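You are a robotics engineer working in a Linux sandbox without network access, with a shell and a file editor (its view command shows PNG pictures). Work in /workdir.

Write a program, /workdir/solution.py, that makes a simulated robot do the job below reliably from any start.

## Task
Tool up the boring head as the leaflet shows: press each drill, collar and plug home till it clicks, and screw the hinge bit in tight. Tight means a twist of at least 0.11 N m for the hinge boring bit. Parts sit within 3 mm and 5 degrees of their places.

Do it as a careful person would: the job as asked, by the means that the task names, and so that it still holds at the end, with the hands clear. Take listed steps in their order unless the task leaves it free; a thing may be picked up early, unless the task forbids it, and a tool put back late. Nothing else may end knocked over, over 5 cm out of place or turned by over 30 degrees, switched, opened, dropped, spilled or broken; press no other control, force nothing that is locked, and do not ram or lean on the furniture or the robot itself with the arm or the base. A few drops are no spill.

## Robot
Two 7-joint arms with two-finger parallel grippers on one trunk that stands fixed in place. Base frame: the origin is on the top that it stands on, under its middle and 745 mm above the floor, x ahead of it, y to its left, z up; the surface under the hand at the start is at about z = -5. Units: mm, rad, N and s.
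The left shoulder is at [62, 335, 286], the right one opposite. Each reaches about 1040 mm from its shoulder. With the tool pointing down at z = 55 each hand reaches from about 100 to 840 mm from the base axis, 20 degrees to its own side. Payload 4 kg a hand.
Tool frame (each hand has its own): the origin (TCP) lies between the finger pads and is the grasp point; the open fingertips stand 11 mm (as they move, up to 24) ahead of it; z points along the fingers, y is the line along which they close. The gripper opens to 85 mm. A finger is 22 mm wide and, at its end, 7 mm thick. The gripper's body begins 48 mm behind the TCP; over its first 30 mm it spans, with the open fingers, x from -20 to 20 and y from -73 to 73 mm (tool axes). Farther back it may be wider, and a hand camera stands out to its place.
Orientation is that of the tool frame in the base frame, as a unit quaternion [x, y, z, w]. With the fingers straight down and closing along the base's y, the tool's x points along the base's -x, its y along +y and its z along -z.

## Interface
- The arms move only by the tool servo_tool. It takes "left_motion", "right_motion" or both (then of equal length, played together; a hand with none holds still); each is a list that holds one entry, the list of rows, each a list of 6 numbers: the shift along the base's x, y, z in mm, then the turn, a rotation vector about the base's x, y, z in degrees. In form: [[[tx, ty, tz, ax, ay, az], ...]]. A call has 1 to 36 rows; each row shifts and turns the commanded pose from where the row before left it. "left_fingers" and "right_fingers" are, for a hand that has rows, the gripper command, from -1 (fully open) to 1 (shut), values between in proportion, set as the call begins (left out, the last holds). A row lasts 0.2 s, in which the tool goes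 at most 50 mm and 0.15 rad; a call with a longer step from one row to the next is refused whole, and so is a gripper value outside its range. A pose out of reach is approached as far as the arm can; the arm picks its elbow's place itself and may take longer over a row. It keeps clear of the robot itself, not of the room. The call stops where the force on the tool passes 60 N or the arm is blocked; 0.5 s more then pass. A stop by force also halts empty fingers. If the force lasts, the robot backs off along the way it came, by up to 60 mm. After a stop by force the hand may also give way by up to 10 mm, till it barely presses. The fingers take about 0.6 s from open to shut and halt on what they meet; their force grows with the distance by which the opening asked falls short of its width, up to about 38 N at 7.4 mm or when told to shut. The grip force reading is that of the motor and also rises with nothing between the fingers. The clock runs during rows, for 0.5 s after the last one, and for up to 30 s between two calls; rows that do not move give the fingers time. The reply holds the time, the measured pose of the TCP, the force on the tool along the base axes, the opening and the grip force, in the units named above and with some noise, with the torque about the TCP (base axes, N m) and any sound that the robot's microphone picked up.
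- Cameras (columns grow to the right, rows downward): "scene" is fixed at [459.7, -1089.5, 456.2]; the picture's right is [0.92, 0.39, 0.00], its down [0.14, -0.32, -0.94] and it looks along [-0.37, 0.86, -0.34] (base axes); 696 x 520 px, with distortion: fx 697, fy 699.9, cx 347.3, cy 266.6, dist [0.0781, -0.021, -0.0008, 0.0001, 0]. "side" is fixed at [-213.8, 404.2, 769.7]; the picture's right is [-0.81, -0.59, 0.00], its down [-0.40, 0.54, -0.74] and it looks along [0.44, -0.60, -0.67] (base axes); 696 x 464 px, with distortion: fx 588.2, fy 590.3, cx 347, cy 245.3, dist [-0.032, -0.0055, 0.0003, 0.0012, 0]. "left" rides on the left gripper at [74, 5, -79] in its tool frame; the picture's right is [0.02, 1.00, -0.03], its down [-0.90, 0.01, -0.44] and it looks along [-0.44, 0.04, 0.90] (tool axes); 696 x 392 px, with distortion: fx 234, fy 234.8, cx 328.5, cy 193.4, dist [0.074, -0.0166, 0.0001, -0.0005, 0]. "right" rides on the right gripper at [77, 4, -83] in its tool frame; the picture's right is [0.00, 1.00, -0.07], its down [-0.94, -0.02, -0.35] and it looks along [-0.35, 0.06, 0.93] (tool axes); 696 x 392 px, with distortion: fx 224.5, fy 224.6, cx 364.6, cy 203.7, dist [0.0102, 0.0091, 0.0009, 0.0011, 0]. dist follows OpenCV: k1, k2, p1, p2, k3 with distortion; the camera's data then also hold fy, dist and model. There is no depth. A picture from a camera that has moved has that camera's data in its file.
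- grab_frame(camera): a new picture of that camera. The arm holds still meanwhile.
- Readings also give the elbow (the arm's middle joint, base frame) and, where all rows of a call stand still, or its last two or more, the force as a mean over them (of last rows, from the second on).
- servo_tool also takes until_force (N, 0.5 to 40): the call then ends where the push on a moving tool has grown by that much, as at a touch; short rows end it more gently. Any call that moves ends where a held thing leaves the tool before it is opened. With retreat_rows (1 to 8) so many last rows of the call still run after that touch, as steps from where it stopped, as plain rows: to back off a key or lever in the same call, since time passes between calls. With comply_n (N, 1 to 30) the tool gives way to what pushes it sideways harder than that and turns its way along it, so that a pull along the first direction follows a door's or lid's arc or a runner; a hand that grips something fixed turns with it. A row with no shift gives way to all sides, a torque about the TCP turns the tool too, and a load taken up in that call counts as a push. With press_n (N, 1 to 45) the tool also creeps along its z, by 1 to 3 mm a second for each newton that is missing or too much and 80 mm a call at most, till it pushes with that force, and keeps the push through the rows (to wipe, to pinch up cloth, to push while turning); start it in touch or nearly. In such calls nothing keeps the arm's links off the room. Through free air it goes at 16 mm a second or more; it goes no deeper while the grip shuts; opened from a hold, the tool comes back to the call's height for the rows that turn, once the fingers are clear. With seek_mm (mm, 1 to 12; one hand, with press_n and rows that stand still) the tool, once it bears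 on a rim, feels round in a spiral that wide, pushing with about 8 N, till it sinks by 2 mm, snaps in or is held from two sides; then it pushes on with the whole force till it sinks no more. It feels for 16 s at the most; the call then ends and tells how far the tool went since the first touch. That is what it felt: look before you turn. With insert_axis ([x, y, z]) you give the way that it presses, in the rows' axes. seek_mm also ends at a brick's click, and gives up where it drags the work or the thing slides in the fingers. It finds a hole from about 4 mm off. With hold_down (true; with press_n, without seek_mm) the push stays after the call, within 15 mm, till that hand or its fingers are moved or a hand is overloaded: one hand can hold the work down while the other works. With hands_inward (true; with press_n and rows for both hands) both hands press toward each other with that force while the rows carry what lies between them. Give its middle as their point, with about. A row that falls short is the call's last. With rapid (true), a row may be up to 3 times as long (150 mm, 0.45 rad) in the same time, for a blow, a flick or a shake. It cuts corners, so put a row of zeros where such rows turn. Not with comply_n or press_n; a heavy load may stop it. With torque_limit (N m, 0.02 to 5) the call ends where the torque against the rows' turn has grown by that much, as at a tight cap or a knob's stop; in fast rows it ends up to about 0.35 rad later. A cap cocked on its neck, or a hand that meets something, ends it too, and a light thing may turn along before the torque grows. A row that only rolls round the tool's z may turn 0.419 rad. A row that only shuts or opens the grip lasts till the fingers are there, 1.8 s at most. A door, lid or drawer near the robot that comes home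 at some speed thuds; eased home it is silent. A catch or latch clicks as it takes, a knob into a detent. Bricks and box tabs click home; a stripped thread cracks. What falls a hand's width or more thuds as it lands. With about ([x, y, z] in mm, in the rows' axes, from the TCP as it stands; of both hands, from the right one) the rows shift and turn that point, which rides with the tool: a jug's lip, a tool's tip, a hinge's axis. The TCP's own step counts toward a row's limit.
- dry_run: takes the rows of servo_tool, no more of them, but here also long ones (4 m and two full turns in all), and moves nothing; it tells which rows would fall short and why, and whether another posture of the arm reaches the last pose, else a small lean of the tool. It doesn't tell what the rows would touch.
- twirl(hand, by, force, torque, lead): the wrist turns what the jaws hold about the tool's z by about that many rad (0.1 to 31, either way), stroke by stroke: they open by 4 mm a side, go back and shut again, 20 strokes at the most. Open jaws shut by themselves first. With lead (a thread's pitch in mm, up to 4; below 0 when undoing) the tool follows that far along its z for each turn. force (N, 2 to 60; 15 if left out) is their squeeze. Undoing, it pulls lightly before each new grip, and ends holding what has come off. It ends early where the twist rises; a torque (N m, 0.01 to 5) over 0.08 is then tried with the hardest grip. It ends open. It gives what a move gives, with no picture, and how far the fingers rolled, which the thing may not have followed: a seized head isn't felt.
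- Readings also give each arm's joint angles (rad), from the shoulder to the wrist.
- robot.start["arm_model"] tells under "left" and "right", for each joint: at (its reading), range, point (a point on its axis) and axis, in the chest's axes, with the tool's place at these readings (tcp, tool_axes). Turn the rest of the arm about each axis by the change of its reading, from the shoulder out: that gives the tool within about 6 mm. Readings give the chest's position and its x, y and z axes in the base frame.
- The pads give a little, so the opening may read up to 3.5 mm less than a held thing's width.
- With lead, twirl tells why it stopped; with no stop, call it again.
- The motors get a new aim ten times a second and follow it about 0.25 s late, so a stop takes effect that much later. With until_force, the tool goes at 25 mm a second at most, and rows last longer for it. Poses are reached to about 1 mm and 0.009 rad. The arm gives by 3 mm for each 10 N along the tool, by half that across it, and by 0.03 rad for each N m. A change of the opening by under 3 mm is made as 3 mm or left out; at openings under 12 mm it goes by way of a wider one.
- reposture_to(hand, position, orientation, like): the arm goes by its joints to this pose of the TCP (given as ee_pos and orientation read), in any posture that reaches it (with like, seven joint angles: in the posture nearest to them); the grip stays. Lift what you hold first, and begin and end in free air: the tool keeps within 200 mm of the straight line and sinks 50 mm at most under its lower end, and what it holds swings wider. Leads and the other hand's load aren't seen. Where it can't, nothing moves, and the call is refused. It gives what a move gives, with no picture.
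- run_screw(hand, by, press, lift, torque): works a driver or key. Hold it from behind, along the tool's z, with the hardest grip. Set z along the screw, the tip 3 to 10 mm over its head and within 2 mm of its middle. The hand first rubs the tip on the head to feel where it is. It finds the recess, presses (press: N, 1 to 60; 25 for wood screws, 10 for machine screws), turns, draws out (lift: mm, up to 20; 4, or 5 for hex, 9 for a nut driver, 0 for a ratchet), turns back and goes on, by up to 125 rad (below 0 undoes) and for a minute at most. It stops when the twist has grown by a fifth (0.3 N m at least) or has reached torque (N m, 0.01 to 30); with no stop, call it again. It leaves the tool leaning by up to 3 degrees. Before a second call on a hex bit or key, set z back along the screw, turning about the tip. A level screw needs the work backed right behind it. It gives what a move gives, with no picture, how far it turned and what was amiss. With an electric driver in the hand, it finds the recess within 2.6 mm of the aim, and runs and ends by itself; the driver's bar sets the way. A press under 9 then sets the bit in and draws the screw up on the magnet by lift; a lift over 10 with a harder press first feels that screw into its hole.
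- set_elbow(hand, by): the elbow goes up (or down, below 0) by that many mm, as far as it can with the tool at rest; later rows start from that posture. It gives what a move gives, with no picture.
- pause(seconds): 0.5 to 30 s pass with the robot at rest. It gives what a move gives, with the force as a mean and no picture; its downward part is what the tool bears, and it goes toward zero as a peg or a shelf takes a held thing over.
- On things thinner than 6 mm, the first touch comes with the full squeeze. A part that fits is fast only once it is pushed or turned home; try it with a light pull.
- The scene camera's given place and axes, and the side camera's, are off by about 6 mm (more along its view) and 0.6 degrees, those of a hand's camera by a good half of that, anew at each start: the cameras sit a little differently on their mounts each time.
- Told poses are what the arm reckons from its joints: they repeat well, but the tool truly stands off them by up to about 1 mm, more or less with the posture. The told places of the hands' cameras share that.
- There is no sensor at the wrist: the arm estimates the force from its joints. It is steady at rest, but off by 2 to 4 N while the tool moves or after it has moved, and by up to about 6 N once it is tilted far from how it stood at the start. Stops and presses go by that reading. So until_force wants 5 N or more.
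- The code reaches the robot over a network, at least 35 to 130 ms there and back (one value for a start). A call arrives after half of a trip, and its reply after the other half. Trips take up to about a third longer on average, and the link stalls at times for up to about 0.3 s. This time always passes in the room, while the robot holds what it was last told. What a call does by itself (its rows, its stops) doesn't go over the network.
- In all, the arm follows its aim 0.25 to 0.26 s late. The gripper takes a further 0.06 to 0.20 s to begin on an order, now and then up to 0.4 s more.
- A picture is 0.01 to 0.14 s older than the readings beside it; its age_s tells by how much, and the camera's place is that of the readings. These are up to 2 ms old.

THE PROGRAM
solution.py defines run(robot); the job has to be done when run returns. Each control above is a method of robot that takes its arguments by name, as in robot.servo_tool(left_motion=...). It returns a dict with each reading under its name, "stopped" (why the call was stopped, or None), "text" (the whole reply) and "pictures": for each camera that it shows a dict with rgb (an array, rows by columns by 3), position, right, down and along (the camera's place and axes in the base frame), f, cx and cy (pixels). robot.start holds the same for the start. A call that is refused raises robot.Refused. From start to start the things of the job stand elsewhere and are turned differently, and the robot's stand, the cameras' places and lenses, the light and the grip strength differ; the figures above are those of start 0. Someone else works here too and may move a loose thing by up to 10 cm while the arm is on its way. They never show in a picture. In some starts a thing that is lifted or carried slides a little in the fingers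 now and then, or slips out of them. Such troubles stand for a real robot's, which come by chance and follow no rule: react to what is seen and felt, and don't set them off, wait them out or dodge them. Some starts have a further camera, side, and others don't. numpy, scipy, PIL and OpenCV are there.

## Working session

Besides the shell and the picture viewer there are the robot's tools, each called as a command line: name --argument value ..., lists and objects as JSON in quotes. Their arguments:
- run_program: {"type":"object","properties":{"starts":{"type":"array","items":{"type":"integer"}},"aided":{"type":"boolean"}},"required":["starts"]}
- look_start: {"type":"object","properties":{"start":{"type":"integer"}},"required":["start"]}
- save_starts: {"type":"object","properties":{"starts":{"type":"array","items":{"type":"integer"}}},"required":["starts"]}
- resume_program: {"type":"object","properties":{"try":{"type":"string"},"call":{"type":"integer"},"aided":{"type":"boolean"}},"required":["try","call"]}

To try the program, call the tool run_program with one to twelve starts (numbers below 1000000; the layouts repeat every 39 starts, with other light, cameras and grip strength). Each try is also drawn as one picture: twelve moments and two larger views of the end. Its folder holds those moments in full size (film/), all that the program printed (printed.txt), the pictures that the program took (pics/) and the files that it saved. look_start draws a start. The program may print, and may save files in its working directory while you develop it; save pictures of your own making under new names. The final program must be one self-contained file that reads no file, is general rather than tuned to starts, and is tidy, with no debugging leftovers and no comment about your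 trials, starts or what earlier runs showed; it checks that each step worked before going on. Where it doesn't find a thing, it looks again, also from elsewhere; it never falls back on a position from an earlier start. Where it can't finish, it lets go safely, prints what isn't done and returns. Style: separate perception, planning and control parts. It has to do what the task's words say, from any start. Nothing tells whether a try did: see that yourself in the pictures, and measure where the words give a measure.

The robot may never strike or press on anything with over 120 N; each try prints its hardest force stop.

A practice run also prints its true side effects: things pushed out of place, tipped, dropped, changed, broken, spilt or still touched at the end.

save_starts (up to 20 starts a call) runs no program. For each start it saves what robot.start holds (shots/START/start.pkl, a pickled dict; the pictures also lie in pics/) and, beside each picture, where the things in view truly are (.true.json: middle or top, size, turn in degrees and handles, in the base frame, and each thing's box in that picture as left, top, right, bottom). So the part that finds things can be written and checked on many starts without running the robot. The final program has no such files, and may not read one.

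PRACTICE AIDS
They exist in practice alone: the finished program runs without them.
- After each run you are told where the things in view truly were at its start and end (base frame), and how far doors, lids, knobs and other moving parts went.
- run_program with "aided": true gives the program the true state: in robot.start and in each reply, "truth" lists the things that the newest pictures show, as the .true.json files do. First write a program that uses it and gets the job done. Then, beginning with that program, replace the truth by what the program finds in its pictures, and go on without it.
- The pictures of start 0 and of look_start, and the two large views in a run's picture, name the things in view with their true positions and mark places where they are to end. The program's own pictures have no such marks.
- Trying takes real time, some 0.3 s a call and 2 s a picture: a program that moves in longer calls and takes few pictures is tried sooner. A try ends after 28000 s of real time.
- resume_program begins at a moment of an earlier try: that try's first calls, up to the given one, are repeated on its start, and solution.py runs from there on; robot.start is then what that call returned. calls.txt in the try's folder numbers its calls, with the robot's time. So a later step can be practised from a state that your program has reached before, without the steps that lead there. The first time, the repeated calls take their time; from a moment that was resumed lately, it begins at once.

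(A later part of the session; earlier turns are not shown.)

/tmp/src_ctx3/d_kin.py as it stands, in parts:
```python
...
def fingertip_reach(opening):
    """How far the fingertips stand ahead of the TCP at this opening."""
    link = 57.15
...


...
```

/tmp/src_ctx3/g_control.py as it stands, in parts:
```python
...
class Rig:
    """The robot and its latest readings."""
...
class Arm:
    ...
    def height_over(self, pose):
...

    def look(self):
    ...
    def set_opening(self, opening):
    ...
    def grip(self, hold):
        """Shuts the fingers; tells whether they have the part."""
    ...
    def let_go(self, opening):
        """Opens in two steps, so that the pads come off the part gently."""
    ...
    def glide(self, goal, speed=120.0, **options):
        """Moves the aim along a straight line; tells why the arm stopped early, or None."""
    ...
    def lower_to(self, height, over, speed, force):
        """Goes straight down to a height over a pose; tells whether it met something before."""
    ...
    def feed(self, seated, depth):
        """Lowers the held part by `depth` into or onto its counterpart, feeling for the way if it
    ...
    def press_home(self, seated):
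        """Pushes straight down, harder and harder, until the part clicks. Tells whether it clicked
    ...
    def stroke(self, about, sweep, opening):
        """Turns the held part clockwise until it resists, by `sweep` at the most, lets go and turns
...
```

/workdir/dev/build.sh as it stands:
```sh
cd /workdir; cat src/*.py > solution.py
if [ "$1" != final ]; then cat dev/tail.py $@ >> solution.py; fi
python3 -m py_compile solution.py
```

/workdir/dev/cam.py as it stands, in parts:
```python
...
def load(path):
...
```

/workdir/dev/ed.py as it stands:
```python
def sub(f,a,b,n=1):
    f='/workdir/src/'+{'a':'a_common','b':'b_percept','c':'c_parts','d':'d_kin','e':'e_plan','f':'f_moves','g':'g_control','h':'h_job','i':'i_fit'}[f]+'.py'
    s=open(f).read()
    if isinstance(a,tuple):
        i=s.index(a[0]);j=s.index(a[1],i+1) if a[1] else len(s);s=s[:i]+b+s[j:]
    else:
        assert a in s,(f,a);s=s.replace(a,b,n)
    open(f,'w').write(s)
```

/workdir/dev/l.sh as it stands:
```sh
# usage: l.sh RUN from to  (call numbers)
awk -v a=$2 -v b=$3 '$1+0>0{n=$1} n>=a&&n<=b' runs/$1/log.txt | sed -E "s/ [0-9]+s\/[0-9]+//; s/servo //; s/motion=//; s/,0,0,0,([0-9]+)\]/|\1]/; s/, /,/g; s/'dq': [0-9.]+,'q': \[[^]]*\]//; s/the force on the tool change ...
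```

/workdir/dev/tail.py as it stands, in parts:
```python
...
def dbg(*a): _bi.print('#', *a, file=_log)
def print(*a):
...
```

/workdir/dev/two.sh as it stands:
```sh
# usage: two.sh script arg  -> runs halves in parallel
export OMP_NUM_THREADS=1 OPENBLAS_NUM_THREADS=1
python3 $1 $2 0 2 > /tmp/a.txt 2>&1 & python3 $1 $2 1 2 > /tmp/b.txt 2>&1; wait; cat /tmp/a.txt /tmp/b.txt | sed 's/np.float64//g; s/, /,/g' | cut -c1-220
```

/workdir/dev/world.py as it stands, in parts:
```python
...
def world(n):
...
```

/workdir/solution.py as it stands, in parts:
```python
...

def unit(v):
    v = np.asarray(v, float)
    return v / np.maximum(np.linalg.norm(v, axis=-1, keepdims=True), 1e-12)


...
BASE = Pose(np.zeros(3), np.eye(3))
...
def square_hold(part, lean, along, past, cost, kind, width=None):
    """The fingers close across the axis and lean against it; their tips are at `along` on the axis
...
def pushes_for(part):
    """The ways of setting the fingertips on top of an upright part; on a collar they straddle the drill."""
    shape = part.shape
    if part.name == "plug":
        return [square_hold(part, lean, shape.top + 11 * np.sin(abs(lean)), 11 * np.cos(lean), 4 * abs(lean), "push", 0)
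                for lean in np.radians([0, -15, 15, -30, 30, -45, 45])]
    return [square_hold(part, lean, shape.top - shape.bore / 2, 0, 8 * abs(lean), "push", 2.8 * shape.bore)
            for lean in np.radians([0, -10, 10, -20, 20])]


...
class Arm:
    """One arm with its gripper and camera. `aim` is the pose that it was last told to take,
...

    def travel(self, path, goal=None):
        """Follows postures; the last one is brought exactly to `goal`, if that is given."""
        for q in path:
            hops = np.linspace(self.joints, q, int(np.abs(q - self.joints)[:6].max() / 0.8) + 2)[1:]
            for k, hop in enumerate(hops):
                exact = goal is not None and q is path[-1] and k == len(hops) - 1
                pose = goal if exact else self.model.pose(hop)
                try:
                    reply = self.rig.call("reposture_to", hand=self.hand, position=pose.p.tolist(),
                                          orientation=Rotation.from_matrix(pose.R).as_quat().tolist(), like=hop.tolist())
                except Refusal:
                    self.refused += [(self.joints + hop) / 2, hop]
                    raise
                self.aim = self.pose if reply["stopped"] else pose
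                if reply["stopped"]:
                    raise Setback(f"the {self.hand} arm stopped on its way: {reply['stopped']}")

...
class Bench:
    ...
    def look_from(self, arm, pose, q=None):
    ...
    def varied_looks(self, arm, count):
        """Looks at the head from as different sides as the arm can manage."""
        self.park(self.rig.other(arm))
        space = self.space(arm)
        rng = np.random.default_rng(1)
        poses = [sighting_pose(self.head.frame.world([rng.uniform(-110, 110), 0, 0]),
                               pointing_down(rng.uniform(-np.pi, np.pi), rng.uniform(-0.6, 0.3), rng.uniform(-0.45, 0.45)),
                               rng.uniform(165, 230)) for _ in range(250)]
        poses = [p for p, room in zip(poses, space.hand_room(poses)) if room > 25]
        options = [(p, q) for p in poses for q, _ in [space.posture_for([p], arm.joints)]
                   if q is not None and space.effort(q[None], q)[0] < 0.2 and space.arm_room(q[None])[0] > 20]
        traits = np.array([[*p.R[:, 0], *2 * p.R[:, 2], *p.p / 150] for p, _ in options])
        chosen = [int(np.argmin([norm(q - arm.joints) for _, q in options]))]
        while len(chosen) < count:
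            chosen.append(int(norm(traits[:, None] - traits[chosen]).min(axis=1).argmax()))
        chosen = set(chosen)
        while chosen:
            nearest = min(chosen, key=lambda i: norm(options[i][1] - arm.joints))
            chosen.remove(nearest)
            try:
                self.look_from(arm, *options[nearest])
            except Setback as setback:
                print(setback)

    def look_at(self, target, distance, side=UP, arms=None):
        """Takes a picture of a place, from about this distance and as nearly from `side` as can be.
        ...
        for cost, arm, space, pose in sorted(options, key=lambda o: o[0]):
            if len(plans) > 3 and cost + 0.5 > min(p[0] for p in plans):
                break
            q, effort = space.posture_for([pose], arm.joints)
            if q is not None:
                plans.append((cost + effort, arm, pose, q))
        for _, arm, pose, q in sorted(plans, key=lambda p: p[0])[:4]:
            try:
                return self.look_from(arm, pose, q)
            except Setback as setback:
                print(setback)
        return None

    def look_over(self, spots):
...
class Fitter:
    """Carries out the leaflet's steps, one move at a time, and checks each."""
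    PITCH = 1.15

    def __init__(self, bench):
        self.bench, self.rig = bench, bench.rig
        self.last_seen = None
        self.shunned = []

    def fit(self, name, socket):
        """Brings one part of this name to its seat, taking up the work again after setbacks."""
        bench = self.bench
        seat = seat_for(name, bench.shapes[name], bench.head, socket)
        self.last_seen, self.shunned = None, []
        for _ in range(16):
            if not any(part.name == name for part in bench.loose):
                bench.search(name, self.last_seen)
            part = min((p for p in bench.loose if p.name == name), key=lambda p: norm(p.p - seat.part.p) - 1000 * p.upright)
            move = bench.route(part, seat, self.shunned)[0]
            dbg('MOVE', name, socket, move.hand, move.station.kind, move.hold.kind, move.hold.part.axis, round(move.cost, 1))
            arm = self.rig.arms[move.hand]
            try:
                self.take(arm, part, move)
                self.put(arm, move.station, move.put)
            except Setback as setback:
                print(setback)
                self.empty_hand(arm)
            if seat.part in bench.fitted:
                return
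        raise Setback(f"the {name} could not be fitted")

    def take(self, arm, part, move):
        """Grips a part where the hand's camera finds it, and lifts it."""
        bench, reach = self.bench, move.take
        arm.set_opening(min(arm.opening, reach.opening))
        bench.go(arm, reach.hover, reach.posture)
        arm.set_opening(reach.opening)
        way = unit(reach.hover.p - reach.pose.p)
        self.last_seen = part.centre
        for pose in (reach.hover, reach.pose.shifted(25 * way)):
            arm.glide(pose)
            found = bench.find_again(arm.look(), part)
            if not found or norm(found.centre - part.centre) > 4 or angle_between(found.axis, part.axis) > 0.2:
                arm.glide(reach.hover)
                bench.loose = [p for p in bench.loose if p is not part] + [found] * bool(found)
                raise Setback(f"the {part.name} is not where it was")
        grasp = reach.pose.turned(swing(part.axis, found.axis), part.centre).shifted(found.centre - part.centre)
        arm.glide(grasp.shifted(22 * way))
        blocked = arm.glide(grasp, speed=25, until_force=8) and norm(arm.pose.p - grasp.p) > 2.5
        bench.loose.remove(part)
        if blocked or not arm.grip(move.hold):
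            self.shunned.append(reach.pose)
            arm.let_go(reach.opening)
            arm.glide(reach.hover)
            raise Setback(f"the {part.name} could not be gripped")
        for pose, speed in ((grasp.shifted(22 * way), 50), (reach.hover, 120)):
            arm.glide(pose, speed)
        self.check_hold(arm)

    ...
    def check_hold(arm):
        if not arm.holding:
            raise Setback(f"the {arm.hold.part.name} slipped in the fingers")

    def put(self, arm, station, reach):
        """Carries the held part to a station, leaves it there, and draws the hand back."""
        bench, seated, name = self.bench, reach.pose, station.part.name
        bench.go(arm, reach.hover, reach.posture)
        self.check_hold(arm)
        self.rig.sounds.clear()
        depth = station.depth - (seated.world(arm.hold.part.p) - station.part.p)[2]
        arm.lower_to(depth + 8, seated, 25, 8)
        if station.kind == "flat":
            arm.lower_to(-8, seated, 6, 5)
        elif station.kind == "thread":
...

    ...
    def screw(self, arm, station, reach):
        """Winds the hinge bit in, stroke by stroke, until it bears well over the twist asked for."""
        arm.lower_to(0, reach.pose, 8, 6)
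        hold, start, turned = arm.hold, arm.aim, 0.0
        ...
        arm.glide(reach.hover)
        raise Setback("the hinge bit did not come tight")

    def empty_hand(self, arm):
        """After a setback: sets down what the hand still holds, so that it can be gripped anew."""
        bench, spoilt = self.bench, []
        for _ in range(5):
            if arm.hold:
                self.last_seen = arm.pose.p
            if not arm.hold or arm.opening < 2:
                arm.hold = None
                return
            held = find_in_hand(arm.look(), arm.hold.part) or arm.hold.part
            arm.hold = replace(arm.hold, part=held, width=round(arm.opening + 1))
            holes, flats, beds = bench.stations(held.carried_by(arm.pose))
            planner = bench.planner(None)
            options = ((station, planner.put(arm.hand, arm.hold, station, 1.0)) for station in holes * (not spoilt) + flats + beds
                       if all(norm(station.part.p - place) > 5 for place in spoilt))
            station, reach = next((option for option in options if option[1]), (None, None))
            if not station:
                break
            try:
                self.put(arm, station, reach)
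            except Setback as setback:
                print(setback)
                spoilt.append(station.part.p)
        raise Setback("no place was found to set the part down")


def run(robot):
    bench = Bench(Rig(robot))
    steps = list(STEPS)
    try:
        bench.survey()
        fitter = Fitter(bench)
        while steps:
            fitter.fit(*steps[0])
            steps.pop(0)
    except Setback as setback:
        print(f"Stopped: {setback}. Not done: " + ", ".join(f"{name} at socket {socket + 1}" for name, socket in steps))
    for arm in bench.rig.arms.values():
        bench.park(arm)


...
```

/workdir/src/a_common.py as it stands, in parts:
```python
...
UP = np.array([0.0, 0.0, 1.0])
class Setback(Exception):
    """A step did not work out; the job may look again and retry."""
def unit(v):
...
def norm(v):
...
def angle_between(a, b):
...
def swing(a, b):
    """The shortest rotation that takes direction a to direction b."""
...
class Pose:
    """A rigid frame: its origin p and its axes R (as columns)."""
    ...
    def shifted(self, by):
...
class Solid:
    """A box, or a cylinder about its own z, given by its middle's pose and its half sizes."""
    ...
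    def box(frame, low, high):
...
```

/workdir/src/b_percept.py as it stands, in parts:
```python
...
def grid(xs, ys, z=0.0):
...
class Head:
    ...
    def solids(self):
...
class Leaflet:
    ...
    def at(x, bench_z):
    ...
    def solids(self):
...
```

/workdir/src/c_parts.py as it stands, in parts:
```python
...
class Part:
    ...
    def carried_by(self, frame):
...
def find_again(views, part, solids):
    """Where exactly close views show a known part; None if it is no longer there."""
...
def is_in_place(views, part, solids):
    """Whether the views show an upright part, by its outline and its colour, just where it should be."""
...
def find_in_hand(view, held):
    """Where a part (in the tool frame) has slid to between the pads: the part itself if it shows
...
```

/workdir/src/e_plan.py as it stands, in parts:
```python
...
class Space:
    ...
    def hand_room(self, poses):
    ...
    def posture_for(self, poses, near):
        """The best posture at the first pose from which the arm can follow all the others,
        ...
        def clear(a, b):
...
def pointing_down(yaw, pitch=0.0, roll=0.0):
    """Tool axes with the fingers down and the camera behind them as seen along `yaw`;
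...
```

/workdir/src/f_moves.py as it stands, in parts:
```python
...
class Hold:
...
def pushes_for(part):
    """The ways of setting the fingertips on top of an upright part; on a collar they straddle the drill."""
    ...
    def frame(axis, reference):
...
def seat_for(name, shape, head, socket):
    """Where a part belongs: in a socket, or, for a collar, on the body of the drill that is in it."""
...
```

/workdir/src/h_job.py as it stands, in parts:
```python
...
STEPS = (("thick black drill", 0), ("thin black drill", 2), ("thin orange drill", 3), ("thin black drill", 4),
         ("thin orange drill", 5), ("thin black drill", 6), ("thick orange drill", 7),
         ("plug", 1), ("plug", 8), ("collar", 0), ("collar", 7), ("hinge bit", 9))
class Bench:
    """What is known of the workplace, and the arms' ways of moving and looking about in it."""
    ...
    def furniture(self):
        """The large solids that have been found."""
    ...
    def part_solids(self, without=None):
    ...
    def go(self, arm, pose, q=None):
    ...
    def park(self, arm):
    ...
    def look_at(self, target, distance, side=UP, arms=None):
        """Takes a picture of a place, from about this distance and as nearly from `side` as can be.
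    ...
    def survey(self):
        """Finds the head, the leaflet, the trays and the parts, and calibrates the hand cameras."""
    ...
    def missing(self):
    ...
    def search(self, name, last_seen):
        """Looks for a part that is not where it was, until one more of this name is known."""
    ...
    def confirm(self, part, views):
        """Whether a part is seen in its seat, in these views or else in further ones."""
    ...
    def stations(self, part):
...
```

```bash
cd /workdir && ls runs | tail -24 | tr '\n' ' '; grep -h '^# head' runs/01[7-9]*/log.txt runs/02*/log.txt | awk '{printf "%.2f ", $NF}'; echo; R=$(ls -d runs/021_start* | head -1); echo $R; awk '$1+0>0{n=$1} /# MOVE/{print n, $0}' $R/log.txt | cut -c1-80 | tail -12
```

```text
017_start9 018_start9 019_start9 020_start9 021_start14 021_start15 021_start16 021_start17 021_start18 021_start19 021_start20 021_start21 021_start22 021_start24 021_start25 021_start6 022_start0 022_start23 022_start26 022_start27 022_start28 022_start29 022_start30 022_start4 0.06 0.10 0.09 0.08 0.05 0.08 0.10 0.08 0.09 0.07 0.07 0.07 0.08 0.07 0.08 0.06 0.07 0.06 0.07 0.08 0.09 0.08 0.08 0.09 0.06 0.11 0.10 0.07 0.08 
runs/021_start14
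371 # MOVE plug 1 left flat square [ 1.  0. -0.] 4.6
393 # MOVE plug 1 left flat skew [ 0.38 -0.92  0.  ] 5.7
413 # MOVE plug 1 left flat square [ 0.8  0.  -0.6] 4.7
434 # MOVE plug 1 left seat firm [ 0.  0. -1.] 2.5
456 # MOVE plug 8 left flat square [-0.8  0.  -0.6] 4.6
477 # MOVE plug 8 left seat firm [ 0.17  0.   -0.98] 4.2
504 # MOVE collar 0 right seat firm [ 0.  0. -1.] 4.6
519 # MOVE collar 0 right seat firm [ 0.  0. -1.] 3.4
571 # MOVE collar 7 right seat firm [ 0.  0. -1.] 4.4
582 # MOVE collar 7 right seat firm [ 0.  0. -1.] 3.4
604 # MOVE hinge bit 9 left hole square [-0.8  0.  -0.6] 3.9
628 # MOVE hinge bit 9 right thread firm [-0.17  0.   -0.98] 7.5
```

```bash
cd /workdir && sh dev/l.sh 021_start14 445 455 120; echo; sh dev/l.sh 021_start14 594 602 120; echo; awk '$1+0>0{n=$1} /# PUT True/{print n}' runs/021_start14/log.txt | head -2 | while read n; do sh dev/l.sh 021_start14 $((n-5)) $n 120; done; echo; grep -h -B3 'not where' runs/021_start*/log.txt | grep '# again' | cut -c1-70
```

```text
445 l [0.1,0.1,26|3] -> [307.5,14.0,108.9] F [-0.4,-0.3,0.0] o 20.0 {slid: ([-1,0,-1],0)}
446 repos l  -> [288.7,-135.4,259.5] F [0.7,-2.9,0.7] o 20.0 {slid: ([0,0,-1],0),}
447 repos l  -> [288.4,-135.4,186.2] F [0.4,-0.6,0.3] o 20.0 {slid: ([-1,0,-1],0),}
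448 l [0,0,-52.5|12] until_f=8 -> [288.6,-135.4,133.8] F [0.9,-0.8,2.4] o 20.0 {slid: ([-1,0,0],0)}
449 l [0,0,-16|10] until_f=6 -> [288.9,-135.5,117.2] F [1.7,-1.4,1.5] o 20.0 {slid: ([0,0,-1],0)}
450 l [0,0,-2|2] until_f=12 -> [288.7,-135.8,116.0] F [1.0,-1.0,3.1] o 20.0 {slid: ([-1,0,-1],0)}
451 l [0,0,-3|3] -> [288.7,-135.4,114.8] F [0.2,-0.2,5.9] o 20.0 {heard: snap,slid: ([-1,0,0],0)}
452 l [0,0,1.7|2] -> [288.7,-135.4,114.8] F [0.4,-0.8,4.3] o 20.0 {slid: ([0,0,0],0)}
# PUT True [-0.02  0.01  0.17]
453 l [0,0,0|1] fingers=0.41 -> [288.6,-135.2,114.1] F [0.2,-0.9,0.9] o 25.2 {slid: ([0,0,-1],0)}
454 l [0,0,0|1] fingers=0.15 -> [288.6,-135.2,114.1] F [0.1,-1.0,0.9] o 36.4 {slid: ([0,0,-1],0)}
455 l [0,0,72|5] -> [288.9,-135.4,186.8] F [0.2,-2.5,0.0] o 36.4 

594 repos r  -> [270.6,-325.8,207.4] F [0.1,-0.6,-0.7] o 19.5 {slid: ([1,0,0],0),}
595 r [0,0,-23.6|6] until_f=8 -> [270.6,-326.0,183.6] F [0.0,0.7,-0.4] o 19.5 {slid: ([0,0,0],0)}
596 r [0,0,-16|10] until_f=6 -> [270.4,-325.6,167.6] F [-0.6,-0.6,0.1] o 19.5 {slid: ([1,0,0],0)}
597 r [0,0,-30.9|8] until_f=12 -> [271.0,-325.8,137.1] F [-0.2,0.5,3.7] o 19.5 {slid: ([0,0,0],0)}
598 r [0,0,-3|3] -> [271.3,-325.7,137.0] F [-2.0,0.7,12.2] o 19.5 {slid: ([0,0,0],0)}
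599 r [0,0,-3|3] -> [270.9,-325.7,135.6] F [-3.0,0.1,20.8] o 19.5 {heard: snap,slid: ([0,0,-1],0)}
600 r [0,0,5|2] -> [270.8,-325.8,135.6] F [0.3,0.5,0.5] o 19.5 {slid: ([0,0,-1],0)}
# PUT True [0.19 0.08 0.45]
601 r [0,0,0|1] fingers=0.42 -> [270.8,-325.8,135.6] F [0.4,0.4,0.2] o 24.4 {slid: ([0,0,-1],0)}
602 r [0,0,0|1] fingers=0.15 -> [270.8,-325.8,135.6] F [0.4,0.4,0.3] o 36.4 {slid: ([0,0,-1],0)}

102 repos r  -> [291.5,-103.5,187.3] F [-0.2,-0.3,-1.2] o 15.1 {slid: ([0,1,0],0),}
103 r [0,0,-46.1|11] until_f=8 -> [291.4,-103.6,140.4] F [-0.1,0.9,-1.1] o 15.1 {slid: ([1,0,1],0)}
104 r [0,0,-16|10] until_f=6 -> [291.6,-103.4,124.5] F [-0.3,0.8,-1.6] o 15.1 {slid: ([0,1,0],0)}
105 r [0,0,-8.4|3] until_f=12 -> [291.6,-103.6,116.5] F [-0.2,0.3,0.7] o 15.1 {slid: ([0,0,0],0)}
106 r [0,0,-3|3] -> [291.6,-103.3,115.3] F [-2.0,-0.8,5.7] o 15.1 {heard: snap,slid: ([0,0,0],0)}
107 r [0,0,2.1|2] -> [291.6,-103.3,115.3] F [-0.6,-0.2,0.5] o 15.1 {slid: ([0,0,0],0)}
# PUT True [-0.14  0.36  0.55]
125 r [0,0,-46.1|11] until_f=8 -> [285.5,-167.6,140.9] F [0.1,-0.1,-0.1] o 15.1 {slid: ([1,0,0],0)}
126 r [0,0,-16|10] until_f=6 -> [285.6,-167.6,124.7] F [0.8,-0.1,-1.0] o 15.1 {slid: ([1,0,0],0)}
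127 r [0,0,-8.4|3] until_f=12 -> [285.5,-167.4,116.6] F [-1.0,-1.6,3.4] o 15.1 {slid: ([1,0,0],0)}
128 r [0,0,-3|3] -> [285.4,-167.3,116.5] F [-1.9,-2.5,10.3] o 15.1 {slid: ([1,0,1],0)}
129 r [0,0,-3|3] -> [285.1,-167.2,115.6] F [-2.8,-3.6,16.5] o 15.1 {heard: snap,slid: ([1,0,1],0)}
130 r [0,0,5.4|2] -> [285.2,-167.2,115.6] F [0.0,-1.1,0.4] o 15.1 {slid: ([1,0,1],0)}
# PUT True [-0.5  -0.04  0.85]

# again thin orange drill 0.1 [-1.91 -0.92  0.  ] 0.0
# again collar 0.12 [-0.13  8.01  0.  ] 0.0
# again hinge bit 0.51 [-3.04 -4.93  0.  ] 2.3
# again thick orange drill 0.37 [1.31 1.27 0.  ] 0.0
# again collar 0.03 [-8.74 -5.81  0.  ] 0.0
# again plug 0.4 [-10.49 -10.98   0.  ] 0.0
# again collar 0.12 [-5.28 15.48  0.  ] 0.0
# again plug 0.28 [-13.13  -8.47   0.  ] 0.0
# again plug 0.55 [4.94 0.75 0.  ] 0.9
# again collar 0.03 [-14.51   0.75   0.  ] 0.0
```

```bash
cd /workdir && cat > src/i_fit.py <<'EOF'
class Fitter:
    """Carries out the leaflet's steps, one move at a time, and checks each."""
    ATTEMPTS = 24
    PITCH, LEAST_WINDING = 1.15, 12.0

    def __init__(self, bench):
        self.bench, self.rig = bench, bench.rig
        self.last_seen, self.shunned, self.doubted = None, [], []

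    def fit(self, name, socket):
        """Brings one part of this name to its seat, taking up the work again after setbacks.
        A part that is left standing in its seat is by turns sent home there and taken out again."""
        bench = self.bench
        seat = seat_for(name, bench.shapes[name], bench.head, socket)
        self.last_seen, self.shunned, self.doubted = None, [], []
        in_seat = False
        for _ in range(self.ATTEMPTS):
            part = self.choose(seat.part)
            in_seat = not in_seat and part.upright and norm((part.p - seat.part.p)[:2]) < 4
            try:
                if in_seat:
                    self.finish(part, seat)
                else:
                    self.carry(part, seat)
            except Setback as setback:
                print(setback)
                self.empty_hands()
            if seat.part in bench.fitted:
                return
        raise Setback(f"the {name} could not be fitted")

    def choose(self, seated):
        """The loose part that is to become `seated`; one that has got lost is looked for first."""
        bench, name = self.bench, seated.name
        if name in bench.missing():
            if self.last_seen is not None and norm((self.last_seen - seated.p)[:2]) < 30 and bench.confirm(seated, []):
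                bench.loose.append(replace(seated))
            elif self.last_seen is not None or not bench.loose_named(name):
                with bench.keeping_clear_of(seated):
                    bench.search(name, self.last_seen)
            self.last_seen = None
        if not bench.loose_named(name):
            raise Setback(f"the {name} was not found")
        return min(bench.loose_named(name), key=lambda part: norm(part.p - seated.p) - 1000 * part.upright)

    def route(self, part, seat):
        """The moves to the seat. A part that no hand can get at is forgotten, to be looked at anew."""
        try:
            return self.bench.route(part, seat, self.shunned)
        except Setback:
            self.forget(part)
            raise

    def forget(self, part):
        self.bench.loose.remove(part)
        self.last_seen = part.centre

    def carry(self, part, seat):
        """Makes the next move on a part's route."""
        move = self.route(part, seat)[0]
        dbg('MOVE', part.name, move.hand, move.station.kind, move.hold.kind, move.hold.part.axis, round(move.cost, 1))
        arm = self.rig.arms[move.hand]
        self.grasp(arm, part, move.hold, move.take)
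        self.lift(arm, move.take)
        self.put(arm, move.station, move.put)

    def finish(self, part, seat):
        """Sends home a part that stands in its seat."""
        dbg('FINISH', part.name)
        if seat.kind == "thread":
            move = self.route(part, seat)[-1]
            self.grasp(self.rig.arms[move.hand], part, move.hold, move.put)
            self.screw(self.rig.arms[move.hand], seat, move.put)
        else:
            self.forget(part)
            self.sign_off(seat.part)

    def approach(self, arm, reach):
        try:
            self.bench.go(arm, reach.hover, reach.posture)
        except Setback:
            self.shunned.append(reach.pose)
            raise

    def sight(self, arm, part, reach):
        """Closes in on a part, and gives the pose for gripping it where the hand's camera finds it.
        A part that was missed from close by, and then found at the same place again, is taken on trust."""
        trusted = any(norm(part.centre - place) < 4 for place in self.doubted)
        views = []
        for pose in (reach.hover, reach.pose.shifted(25 * reach.way)):
            arm.glide(pose)
            views.append(arm.look())
            found = self.bench.find_again(views, part)
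            if found and norm(found.centre - part.centre) < 4 and angle_between(found.axis, part.axis) < 0.2:
                continue
            if not trusted:
                self.doubted.append(part.centre)
                self.forget(part)
                self.bench.loose += [found] if found else []
                arm.glide(reach.hover)
                raise Setback(f"the {part.name} is not where it was")
            found = part
        return reach.pose.turned(swing(part.axis, found.axis), part.centre).shifted(found.centre - part.centre)

    def grasp(self, arm, part, hold, reach):
        arm.set_opening(min(arm.opening, reach.opening))
        self.approach(arm, reach)
        arm.set_opening(reach.opening)
        pose = self.sight(arm, part, reach)
        self.forget(part)
        arm.glide(pose.shifted(22 * reach.way))
        touched = arm.glide(pose, speed=25, until_force=8)
        blocked = touched and norm(arm.pose.p - pose.p) > 2.5
        if touched:
            arm.glide(arm.aim.shifted((0.7 + fingertip_reach(hold.width) - fingertip_reach(reach.opening)) * reach.way))
        if blocked or not arm.grip(hold):
            if arm.opening < 2:
                self.bench.empty_grips.append(part.centre)
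            self.back_off(arm, reach, f"the {part.name} could not be gripped")

    def lift(self, arm, reach):
        if arm.glide(arm.aim.shifted(22 * reach.way), speed=25, until_force=40) and arm.holding:
            self.back_off(arm, reach, f"the {arm.hold.part.name} is stuck")
        arm.glide(reach.hover)
        self.check_hold(arm)

    def back_off(self, arm, reach, reason):
        self.shunned.append(reach.pose)
        arm.let_go(reach.opening)
        arm.glide(reach.hover)
        raise Setback(reason)

    @staticmethod
    def check_hold(arm):
        if not arm.holding:
            raise Setback(f"the {arm.hold.part.name} slipped in the fingers")

    def put(self, arm, station, reach):
        """Carries the held part to a station, leaves it there, and draws the hand back."""
        seated, part = reach.pose, station.part
        self.approach(arm, reach)
        self.check_hold(arm)
        self.rig.sounds.clear()
        self.last_seen = part.centre
        depth = station.depth - (seated.world(arm.hold.part.p) - part.p)[2]
        arm.lower_to(depth + 8, seated, 25, 8)
        if station.kind == "thread" and arm.holding:
            return self.screw(arm, station, reach)
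        if station.kind == "flat":
            arm.lower_to(-8, seated, 6, 5)
        elif not arm.feed(seated, depth) or station.kind == "seat" and not arm.press_home(seated):
            self.shunned.append(reach.pose)
            if part.name == "collar" and not arm.holding:
                arm.let_go(reach.opening)  # The fingers may have shut on the drill.
            arm.glide(reach.hover, speed=40)
            raise Setback(f"the {part.name} did not go in")
        elif station.kind == "hole":
            arm.lower_to(0.5, seated, 15, 6)
        dbg('PUT', self.rig.clicked, arm.pose.p - seated.p)
        arm.let_go(reach.opening)
        arm.glide(arm.aim.shifted(reach.hover.p - seated.p))
        if station.kind == "seat":
            return self.sign_off(part, arm.look() if self.rig.clicked else None)
        return self.bench.loose.append(part)

    def screw(self, arm, seat, reach):
        """Winds the hinge bit in, stroke by stroke, until it bears well over the twist asked for.
        If it does so early it may just have jammed, so it is gripped and tried anew."""
        arm.lower_to(-4, reach.pose, 8, 6)
        hold, start, turned, tight = arm.hold, arm.aim, 0.0, 0
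        dbg('touch', arm.height_over(reach.pose))
        for _ in range(int(50 / reach.sweep) + 8):
            if not arm.holding:
                break
            angle, twist = arm.stroke(seat.part.p, reach.sweep, reach.opening)
            turned, tight = turned + angle, tight + 1 if twist > arm.TIGHT else 0
            dbg('stroke', round(angle, 2), round(twist, 2), round(turned, 1))
            wound_in = turned > self.LEAST_WINDING
            if tight == 3 or tight and wound_in:
                arm.glide(reach.hover)
                return self.sign_off(seat.part, arm.look() if wound_in else None)
            arm.glide(start.shifted(-min(self.PITCH * turned / (2 * np.pi), 6) * UP))
            arm.grip(hold)
        return self.back_off(arm, reach, "the hinge bit did not come tight")

    def sign_off(self, part, view=None):
        """Counts a part as fitted. One that was heard or felt to go home comes with a view of it, and has
        to be seen in its seat; failing that, it has to bear a push there."""
        if not (view and self.bench.confirm(part, [view]) or self.push_home(part)):
            raise Setback(f"the {part.name} is not home")
        self.bench.fitted.append(part)

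    def push_home(self, part):
        """Presses with the fingertips on the top of a part in its seat. Tells whether it then is home."""
        planner = self.bench.planner(None)
        options = [(push.cost + reach.cost, arm, push, reach) for push in pushes_for(part) for arm in self.rig.arms.values()
                   for reach in [planner.reach(arm.hand, push, part, 0.0, 1.0)] if reach]
        if not options:
            return False
        _, arm, push, reach = min(options, key=lambda option: option[0])
        arm.set_opening(push.width)
        with self.bench.keeping_clear_of(part):
            self.approach(arm, reach)
        self.rig.sounds.clear()
        arm.lower_to(5, reach.pose, 25, 6)
        home = arm.height_over(reach.pose) < 7 and arm.press_home(reach.pose) and abs(arm.height_over(reach.pose)) < 2.8
        dbg('PUSH', part.name, home, self.rig.clicked, arm.height_over(reach.pose))
        arm.glide(reach.hover)
        return home

    def empty_hands(self):
        """After a setback: sets down what a hand still holds, so that it can be gripped anew."""
        for arm in self.rig.arms.values():
            tried = []
            while arm.hold and arm.opening > 2 and len(tried) < 6:
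                try:
                    self.set_down(arm, tried)
                except Setback as setback:
                    print(setback)
            if arm.hold and arm.opening > 2:
                raise Setback(f"the {arm.hold.part.name} could not be set down")
            if arm.hold:
                arm.hold, self.last_seen = None, arm.pose.p

    def set_down(self, arm, tried):
        """Puts the held part, as it now sits in the fingers, at a station that has not been tried."""
        held = find_in_hand(arm.look(), arm.hold.part) or arm.hold.part
        arm.hold = replace(arm.hold, part=held, width=round(arm.opening + 1))
        holes, flats, beds = self.bench.stations(held.carried_by(arm.pose))
        planner = self.bench.planner(None)
        fresh = [s for s in holes * (not tried) + flats + beds if all(norm(s.part.p - place) > 5 for place in tried)]
        for station in fresh if len(tried) < 4 else ():
            reach = planner.put(arm.hand, arm.hold, station, 1.0)
            if reach:
                tried.append(station.part.p)
                return self.put(arm, station, reach)
        tried.append(arm.pose.p)
        return self.lower_anywhere(arm, [station.part.at(held.shape.foot) for station in flats])

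    def lower_anywhere(self, arm, spots):
        """Lowers the held part, however it sits, onto one of these free spots until it touches, and lets go."""
        space = self.bench.space(arm, ahead=True)
        for spot, yaw in product(spots[::-1], np.arange(8) * np.pi / 4):
            high, low = (Pose(spot + height * UP, pointing_down(yaw)) for height in (130, 20))
            posture, _ = space.posture_for([high, high.shifted(-55 * UP), low], arm.joints)
            if posture is not None and space.hand_room([high])[0] > 10:
                self.bench.go(arm, high, posture)
                arm.lower_to(0, low, 25, 6)
                arm.let_go(arm.opening + 12)
                self.last_seen = spot
                arm.glide(high)
                return


def run(robot):
    bench = Bench(Rig(robot))
    fitter, steps = Fitter(bench), list(STEPS)
    try:
        bench.survey()
        while steps:
            fitter.fit(*steps[0])
            steps.pop(0)
    except Setback as setback:
        print(f"Stopped: {setback}. Not done: " + ", ".join(f"{name} at socket {socket + 1}" for name, socket in steps))
    for arm in bench.rig.arms.values() if bench.head else ():
        try:
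            bench.park(arm)
        except Setback as setback:
            print(f"The {arm.hand} arm is not parked: {setback}")
EOF
PYTHONPATH=dev python3 - <<'EOF'
from ed import sub
sub('a', "from dataclasses import", "from contextlib import contextmanager\nfrom dataclasses import")
sub('b', "grid([-188, 188], [-38, 38], -86)", "grid([-190, 190], [-40, 40], -86)")
sub('b', "bolt + 5 * s * UP, 6 * s)", "bolt + 5 * s * UP, 5.5 * s)")
sub('f', """    sweep: float = 0.0

""", """    sweep: float = 0.0

    @property
    def way(self):
        return unit(self.hover.p - self.pose.p)

""")
sub('h', "        self.empty_grips = []\n", "        self.unsure, self.empty_grips = [], []\n")
sub('h', """        solids = [] if self.leaflet else [Solid.box(self.head.frame, [-450, 110, -100], [450, 600, 215])]
        return solids + ([] if self.holes else [Solid.box(self.head.frame, [-450, -90, -100], [450, 90, 10])])
""", """        solids = [solid for part in self.unsure for solid in part.solids()]
        solids += [] if self.leaflet else [Solid.box(self.head.frame, [-450, 110, -100], [450, 600, 215])]
        return solids + ([] if self.holes else [Solid.box(self.head.frame, [-450, -90, -100], [450, 90, 10])])

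    @contextmanager
    def keeping_clear_of(self, part):
        \"\"\"Bars the room of a part that may or may not be there.\"\"\"
        self.unsure.append(part)
        try:
            yield
        finally:
            self.unsure.remove(part)

    def loose_named(self, name):
        return [part for part in self.loose if part.name == name]
""")
sub('h', """        self.loose.append(part)
        for side in (across, np.cross(across, UP), -across):
            self.look_at(part.centre, 170, UP + 0.5 * side)
        self.loose.remove(part)
""", """        with self.keeping_clear_of(part):
            for side in (across, np.cross(across, UP), -across):
                self.look_at(part.centre, 170, UP + 0.5 * side)
""")
sub('h', ("        solids = self.furniture() + self.part_solids(part)\n        for way in", "    def planner"), """        solids = self.furniture() + self.part_solids()
        for way in (0.6, -0.6, 0.1):
            if is_in_place(views, part, solids):
                return True
            with self.keeping_clear_of(part):
                view = self.look_at(part.centre, 190, UP + way * self.head.frame.R[:, 1])
            views = views + [view] if view else views
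        return is_in_place(views, part, solids)

""")
EOF
sed -n 1,58p src/e_plan.py; python3 - <<'EOF'
import json,glob
f=sorted(glob.glob('/workdir/shots/0/pics/*.true.json'))[0]
d=json.load(open(f))
for t in (d if isinstance(d,list) else d.get('things',d)):
    print(str(t)[:200])
EOF
```

```text
def robot_solids():
    """The robot's mast and the columns of both arms."""
    solids = [Solid.rod([0, 0, -20], [0, 0, 50], 51), Solid.rod([0, 0, 50], [0, 0, 90], 44),
              Solid.box(BASE, [-110, -28, 84], [73, 28, 114]), Solid.rod([-72, 0, 84], [-72, 0, 128], 42),
              Solid.rod([0, 0, 105], [-240, 0, 1030], 19), Solid.rod([-230, 0, 900], [-230, 0, 1150], 130)]
    for y in (330, -330):
        solids += [Solid.box(BASE, [5, y - 55, -20], [115, y + 55, 5]), Solid.rod([60, y, 0], [60, y, 330], 50)]
    return solids


def room_solids(head):
    """The bench that the head is bolted to, the wall behind it, and what stands at its ends."""
    top = -Head.HEIGHT * head.scale
    return [Solid.box(head.frame, low, high) for low, high in (
        ([-1200, -900, top - 200], [1200, 900, top]), ([-1200, 470, -300], [1200, 900, 1500]),
        ([-1200, -900, -300], [-785, 900, 1500]), ([760, -900, -300], [1200, 900, 1500]))]


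@lru_cache
def hand_spheres(opening):
    """The hand as groups of spheres (x, y, z, radius) in the tool frame, with more room allowed
    for the farther they lie from the fingertips."""
    tip, gap = fingertip_reach(opening), opening / 2
    groups = []
    for side in (-1, 1):
        finger = [[x, gap + 3.5, tip - 3.5 - 5 * k, 3.5] for x in (-7.5, -2.5, 2.5, 7.5) for k in range(7)]
        finger += [[x, gap + y, tip, 0] for x in (-11, 0, 11) for y in (0, 7)]
        finger += [[x, gap + 9, tip - 10 - 6 * k, 4.2] for x in (-4, 4) for k in range(5)]
        links = [[x, gap + y, tip - 47, 11] for x in (-8, 8) for y in (10, 25)]
        for share in (0.25, 0.5, 0.75, 1.0):
            for (y0, z0), (y1, z1) in (((gap + 8, tip - 47), (13, -78)), ((gap + 25, tip - 47), (60, -66 - gap / 2))):
                links += [[x, y0 + share * (y1 - y0), z0 + share * (z1 - z0), 9] for x in (-12, 0, 12)]
        groups += [np.array(finger) * [1, side, 1, 1], np.array(links) * [1, side, 1, 1]]
    palm = [[x, y, -57, 10] for x in (-11, 0, 11) for y in (-20, -10, 0, 10, 20)]
    palm += [[0, y, -80, 24] for y in (-24, 0, 24)]
    body = [[*(26 * heading(a))[:2], -107, 17] for a in np.arange(10) * np.pi / 5]
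    body += [[0, 0, z, 45] for z in range(-130, -270, -26)]
    body += [[-46, y, z, 17] for y in (-10, 10) for z in (-95, -112)]
    body += [[58, y, -149, 24] for y in (-32, -11, 11, 32)]
    camera = [[83, y, -95, 23] for y in (-7, 7)] + [[52, 0, -112, 14]]
    return groups + [np.array(g, float) for g in (palm, body, camera)]


def arm_solids(model, q):
    """An arm at rest, as an obstacle for the other one."""
    p, R, points, _ = model.chain(q[None])
    chain = [model.shoulder, points[0, 3], points[0, 5], p[0]]
    return [Solid.rod(a - 50 * unit(b - a), b + 40 * unit(b - a), radius)
            for a, b, radius in zip(chain, chain[1:], (57, 60, 95))]


class Space:
    """Where one arm can go among the solids, with these groups of spheres for its hand and load.
    The low solids concern the hand alone. It keeps away from postures that the robot has refused."""
    TRAVEL_ROOM = 14.0

    def __init__(self, model, solids, low_solids, groups, refused):
        self.model, self.groups, self.refused = model, groups, refused
{'name': 'thin black drill', 'centre': [208.0, 168.0, 39.0], 'size': [15.0, 15.0, 76.0], 'yaw': -93.0, 'tilt': 0, 'foot_top_z': [1.0, 77.0]}
{'name': 'thin orange drill', 'centre': [165.0, -584.0, 39.0], 'size': [15.0, 15.0, 76.0], 'yaw': -93.0, 'tilt': 0, 'foot_top_z': [1.0, 77.0]}
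{'name': 'thin black drill', 'centre': [231.0, -485.0, 39.0], 'size': [15.0, 15.0, 76.0], 'yaw': -93.0, 'tilt': 0, 'foot_top_z': [1.0, 77.0]}
{'name': 'thin orange drill', 'centre': [266.0, 113.0, 39.0], 'size': [15.0, 15.0, 76.0], 'yaw': -93.0, 'tilt': 0, 'foot_top_z': [1.0, 77.0]}
{'name': 'thin black drill', 'centre': [269.0, 164.0, 39.0], 'size': [15.0, 15.0, 76.0], 'yaw': -93.0, 'tilt': 0, 'foot_top_z': [1.0, 77.0]}
{'name': 'thick black drill', 'centre': [202.0, 64.0, 39.0], 'size': [15.0, 15.0, 76.0], 'yaw': -93.0, 'tilt': 0, 'foot_top_z': [1.0, 77.0]}
{'name': 'thick orange drill', 'centre': [168.0, -533.0, 39.0], 'size': [15.0, 15.0, 76.0], 'yaw': -93.0, 'tilt': 0, 'foot_top_z': [1.0, 77.0]}
{'name': 'countersink collar', 'centre': [214.0, -534.0, 28.0], 'size': [20.0, 20.0, 18.0], 'yaw': -101.0, 'tilt': 0, 'foot_top_z': [19.0, 37.0]}
{'name': 'countersink collar', 'centre': [195.0, -571.0, 28.0], 'size': [20.0, 20.0, 18.0], 'yaw': -102.0, 'tilt': 0, 'foot_top_z': [19.0, 37.0]}
{'name': 'blanking plug', 'centre': [349.0, -3.0, 4.0], 'size': [19.0, 19.0, 25.0], 'yaw': 99.0, 'tilt': 90, 'foot_top_z': [-5.0, 13.0]}
{'name': 'blanking plug', 'centre': [124.0, -207.0, 4.0], 'size': [19.0, 19.0, 25.0], 'yaw': -131.0, 'tilt': 90, 'foot_top_z': [-5.0, 13.0]}
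{'name': 'hinge boring bit', 'centre': [332.0, 129.0, 7.0], 'size': [33.0, 33.0, 46.0], 'yaw': 106.0, 'tilt': 72, 'foot_top_z': [-16.0, 30.0]}
{'name': 'boring head leaflet', 'centre': [490.0, -139.0, 132.0], 'size': [435.0, 200.0, 275.0], 'yaw': -97.0, 'tilt': 0, 'foot_top_z': [-5.0, 270.0], 'box': [-46, -15, 356, 274]}
```

```bash
cd /workdir && PYTHONPATH=dev python3 - <<'EOF'
from ed import sub
sub('a', '''def unit(v):''', '''@contextmanager
def tolerated():
    """Reports a setback and goes on."""
    try:
        yield
    except Setback as setback:
        print(setback)


def unit(v):''')
sub('f', '''    if part.name == "plug":
        return [square_hold(part, lean, shape.top''', '''    if not shape.bore:
        return [square_hold(part, lean, shape.top''')
sub('g', '''    @property
    def holding(self):''', '''    @property
    def loaded(self):
        """Whether the part is still between the fingers at all."""
        return bool(self.hold) and self.opening > 2

    @property
    def holding(self):''')
sub('g', '''    def travel(self''', '''    def unload(self, level):
        """Goes straight down toward a level until it touches something, lets go there and comes back."""
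        start = self.aim
        self.lower_to(level + 20, BASE, 25, 6)
        self.let_go(self.opening + 12)
        self.glide(start)

    def travel(self''')
sub('h', '''            try:
                self.look_from(arm, *options[nearest])
            except Setback as setback:
                print(setback)
''', '''            with tolerated():
                self.look_from(arm, *options[nearest])
''')
sub('h', '''            try:
                return self.look_from(arm, pose, q)
            except Setback as setback:
                print(setback)
''', '''            with tolerated():
                return self.look_from(arm, pose, q)
''')
sub('i', '''                self.empty_hands()
''', '''                for arm in self.rig.arms.values():
                    self.empty_hand(arm)
''')
sub('i', ("    def empty_hands(self):", None), '''    def empty_hand(self, arm):
        """After a setback: sets down what a hand still holds, so that it can be gripped anew."""
        tried = []
        for _ in range(4):
            with tolerated():
                if arm.loaded:
                    self.set_down(arm, tried)
        with tolerated():
            if arm.loaded:
                self.go_over_free_spot(arm)
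        if arm.hold:
            self.last_seen = arm.pose.p
        if arm.loaded:
            arm.unload(self.bench.head.bench_z)
        arm.hold = None

    def set_down(self, arm, tried):
        """Puts the held part, as it now sits in the fingers, at a station that has not been tried."""
        held = find_in_hand(arm.look(), arm.hold.part) or arm.hold.part
        arm.hold = replace(arm.hold, part=held, width=round(arm.opening + 1))
        holes, flats, beds = self.bench.stations(held.carried_by(arm.pose))
        planner = self.bench.planner(None)
        for station in ([] if tried else holes) + flats + beds:
            reach = all(norm(station.part.p - place) > 5 for place in tried) and planner.put(arm.hand, arm.hold, station, 1.0)
            if reach:
                tried.append(station.part.p)
                self.put(arm, station, reach)
                return

    def go_over_free_spot(self, arm):
        _, flats, _ = self.bench.stations(arm.hold.part.carried_by(arm.pose))
        space = self.bench.space(arm, ahead=True)
        for station, yaw in product(flats[::-1], np.arange(8) * np.pi / 4):
            line = [Pose(station.part.at(station.part.shape.foot + height), pointing_down(yaw)) for height in (130, 75, 20)]
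            posture, _ = space.posture_for(line, arm.joints)
            if posture is not None and space.hand_room(line[:1])[0] > 10:
                self.bench.go(arm, line[0], posture)
                return


def run(robot):
    bench = Bench(Rig(robot))
    fitter, steps = Fitter(bench), list(STEPS)
    try:
        bench.survey()
        while steps:
            fitter.fit(*steps[0])
            steps.pop(0)
    except Setback as setback:
        print(f"Stopped: {setback}. Not done: " + ", ".join(f"{name} at socket {socket + 1}" for name, socket in steps))
    for arm in bench.rig.arms.values() if bench.head else ():
        with tolerated():
            bench.park(arm)
''')
sub('i', '''        if station.kind == "thread" and arm.holding:
            return self.screw(arm, station, reach)
''', '''        if station.kind == "thread" and arm.holding:
            self.screw(arm, station, reach)
            return
''')
sub('i', '''            return self.sign_off(part, arm.look() if self.rig.clicked else None)
        return self.bench.loose.append(part)
''', '''            self.sign_off(part, arm.look() if self.rig.clicked else None)
        else:
            self.bench.loose.append(part)
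            self.last_seen = None
''')
sub('i', '''                return self.sign_off(seat.part, arm.look() if wound_in else None)
''', '''                self.sign_off(seat.part, arm.look() if wound_in else None)
                return
''')
sub('i', '''        return self.back_off(arm, reach, "the hinge''', '''        self.back_off(arm, reach, "the hinge''')
EOF
cat > dev/x_seat.py <<'EOF'

# ---- practice: leave parts unpressed in their seats, to exercise push_home and the in-seat recovery ----
_press, _screw, _fit, _lift = Arm.press_home, Fitter.screw, Fitter.fit, Fitter.lift
_x = {'k': 0}
def _press2(self, seated):
    if self.hold and _x.pop('todo', None):
        self.lower_to(3, seated, 25, 6)
        if _x['k'] % 2:
            self.let_go(self.opening + 14); self.glide(seated.shifted(75 * UP))
            raise Setback('left on purpose')
        return True
    return _press(self, seated)
def _screw2(self, arm, seat, reach):
    if _x.pop('todo', None):
        arm.lower_to(0, reach.pose, 8, 6)
        arm.let_go(reach.opening); arm.glide(reach.hover)
        raise Setback('left on purpose')
    _screw(self, arm, seat, reach)
def _lift2(self, arm, reach):
    _lift(self, arm, reach)
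    if _x.pop('unload', None):
        self.go_over_free_spot(arm); self.last_seen = arm.pose.p; arm.unload(self.bench.head.bench_z)
        raise Setback('unloaded on purpose')
def _fit2(self, name, socket):
    _x['k'] += 1; _x['todo'] = True
    _x['unload'] = _x['k'] == int(abs(self.bench.head.frame.p[0]) * 1000) % 12 + 1
    _fit(self, name, socket); dbg('STEP OK', name, socket)
Arm.press_home, Fitter.screw, Fitter.fit, Fitter.lift = _press2, _screw2, _fit2, _lift2
EOF
sh dev/build.sh dev/x_seat.py && python3 -m pyflakes solution.py 2>&1 | head; cat dev/fake0.py | head -50
```

```text
python3.13: No module named pyflakes
import pickle,sys,glob,time,traceback
sys.path.insert(0,'dev');from summ2 import things
exec(''.join(open(f).read() for f in sorted(glob.glob('src/*.py'))))
np.set_printoptions(suppress=True,precision=2,linewidth=200)
class Fake:
    class Refused(Exception):pass
    def __init__(s,n):
        s.start=pickle.load(open(f'shots/{n}/start.pkl','rb'));s.M={h:ArmModel(s.start,h) for h in('left','right')}
        s.q={h:np.array(s.start[h+'_joint angles']) for h in s.M};s.o={h:85. for h in s.M};s.t=0;s.n=0
    def rep(s):
        s.n+=1;r={'stopped':None,'time_s':s.t}
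        for h in s.M:
            P=s.M[h].pose(s.q[h]);r.update({h+'_ee_pos':P.p,h+'_orientation':Rotation.from_matrix(P.R).as_quat(),h+'_joint angles':s.q[h],h+'_opening':s.o[h],h+'_force':[0,0,0]})
        return r
    def reposture_to(s,hand,position,orientation,like):
        s.t+=np.abs(np.array(like)-s.q[hand]).max();s.q[hand]=np.array(like);return s.rep()
    def servo_tool(s,**k):
        for h in s.M:
            if h+'_fingers' in k:s.o[h]=(1-k[h+'_fingers'])*42.5
            for r in k.get(h+'_motion',[[]])[0]:
                P=s.M[h].pose(s.q[h]);q,ok=s.M[h].converge(s.q[h][None],Pose(P.p+r[:3],turn(np.radians(r[3:]))@P.R))
                if ok[0]:s.q[h]=q[0]
                else: print('short',h,q)
        return s.rep()
    def grab_frame(s,camera): return {'pictures':s.start['pictures']}
for n in map(int,sys.argv[1:]):
    t=things(n);D=np.array([x['centre'] for x in t if 'drill' in x['name']]);an=np.radians(t[0]['yaw']);B=turn(UP*an);L=D@B;o=B@((L.max(0)+L.min(0))/2);sc=t[0]['size'][2]/81
    H=Head.from_vector([o[0],o[1],t[0]['foot_top_z'][0]+84*sc,an,sc])
    lf=[x for x in t if 'leaf' in x['name']]
    if not lf: continue
    lf=lf[0];a=np.radians(lf['yaw']);c=np.array(lf['centre'])-heading(a+np.pi/2)*lf['size'][1]/2
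    LF=Leaflet.at([c[0],c[1],a,lf['size'][0]/400],H.bench_z)
    find_head=lambda *a:H;find_leaflet=lambda *a:LF;calibrate=lambda *a:(H,0)
    f=Fake(n);t0=time.time()
    try: run(f)
    except Exception: print(traceback.format_exc()[-300:])
    print(n,f.n,round(f.t,1),round(time.time()-t0,1))
```

```bash
cd /workdir && cat dev/lib.py | head -30; sh dev/two.sh dev/surv.py 021,022
```

```text
import pickle,re,time,sys,glob,json,os
sys.path.insert(0,'/workdir/dev')
from cam import load
exec(''.join(open(f).read() for f in sorted(glob.glob('/workdir/src/*.py'))))
np.set_printoptions(suppress=True,precision=2,linewidth=200)
def dbg(*a): pass
def load_views(d):
    M={'left':Camera(),'right':Camera()}
    fs=[f[:-4] for f in sorted(glob.glob(d+'/pics/*.png'),key=lambda f:int(os.path.basename(f).split('_')[0])) if not os.path.basename(f).startswith('000_')]
    vs=[]
    for f,l in zip(fs,open(d+'/views.jsonl')):
        m=json.loads(l);assert f.endswith(m['hand'])
        v=View(load(f),M[m['hand']],Pose(np.array(m['p']),Rotation.from_quat(m['q']).as_matrix()),m['open']);v.meta=m;v.hand=m['hand'];v.file=f;vs.append(v)
    return vs,M
def sheet(ims,cols,name='view/a.png',scale=1):
    ims=[cv2.resize(i,None,fx=scale,fy=scale,interpolation=cv2.INTER_AREA if scale<1 else cv2.INTER_CUBIC) for i in ims]
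    ims+=[ims[0]*0]*(-len(ims)%cols)
    cv2.imwrite('/workdir/'+name,np.vstack([np.hstack(ims[i:i+cols]) for i in range(0,len(ims),cols)])[...,::-1])
def truths(vs):
    seen={}
    for v in vs:
        for t in v.meta['truth'] or []:
            if not any(t['name']==u['name'] and norm(np.subtract(t['centre'],u['centre']))<8 for u in seen.values()): seen[len(seen)]=t
    return list(seen.values())
def session(d):
    """views, head (calibrated; cached)"""
    vs,M=load_views(d)
    f=d+'/cal.pkl'
    if not os.path.exists(f):
        H=next(h for h in (find_head(v,-5.) for v in vs) if h)
Traceback (most recent call last):
  File "/workdir/dev/surv.py",line 13,in <module>
    db=b.recognise(V,H.frame.p,640,0.33)
  File "<string>",line 1966,in recognise
  File "<string>",line 1940,in part_at
  File "<string>",line 787,in find_resting
  File "<string>",line 681,in fit_part
  File "<string>",line 657,in climb
  File "<string>",line 681,in <lambda>
  File "<string>",line 669,in outline_score
  File "<string>",line 645,in outline
  File "<string>",line 628,in support
  File "<string>",line 624,in read
cv2.error: OpenCV(4.12.0) /io/opencv/modules/imgproc/src/imgwarp.cpp:1713: error: (-215:Assertion failed) dst.cols < SHRT_MAX && dst.rows < SHRT_MAX && src.cols < SHRT_MAX && src.rows < SHRT_MAX in function 'remap'
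dev/two.sh: line 3:  7381 Killed                     python3 $1 $2 1 2 > /tmp/b.txt 2>&1
```

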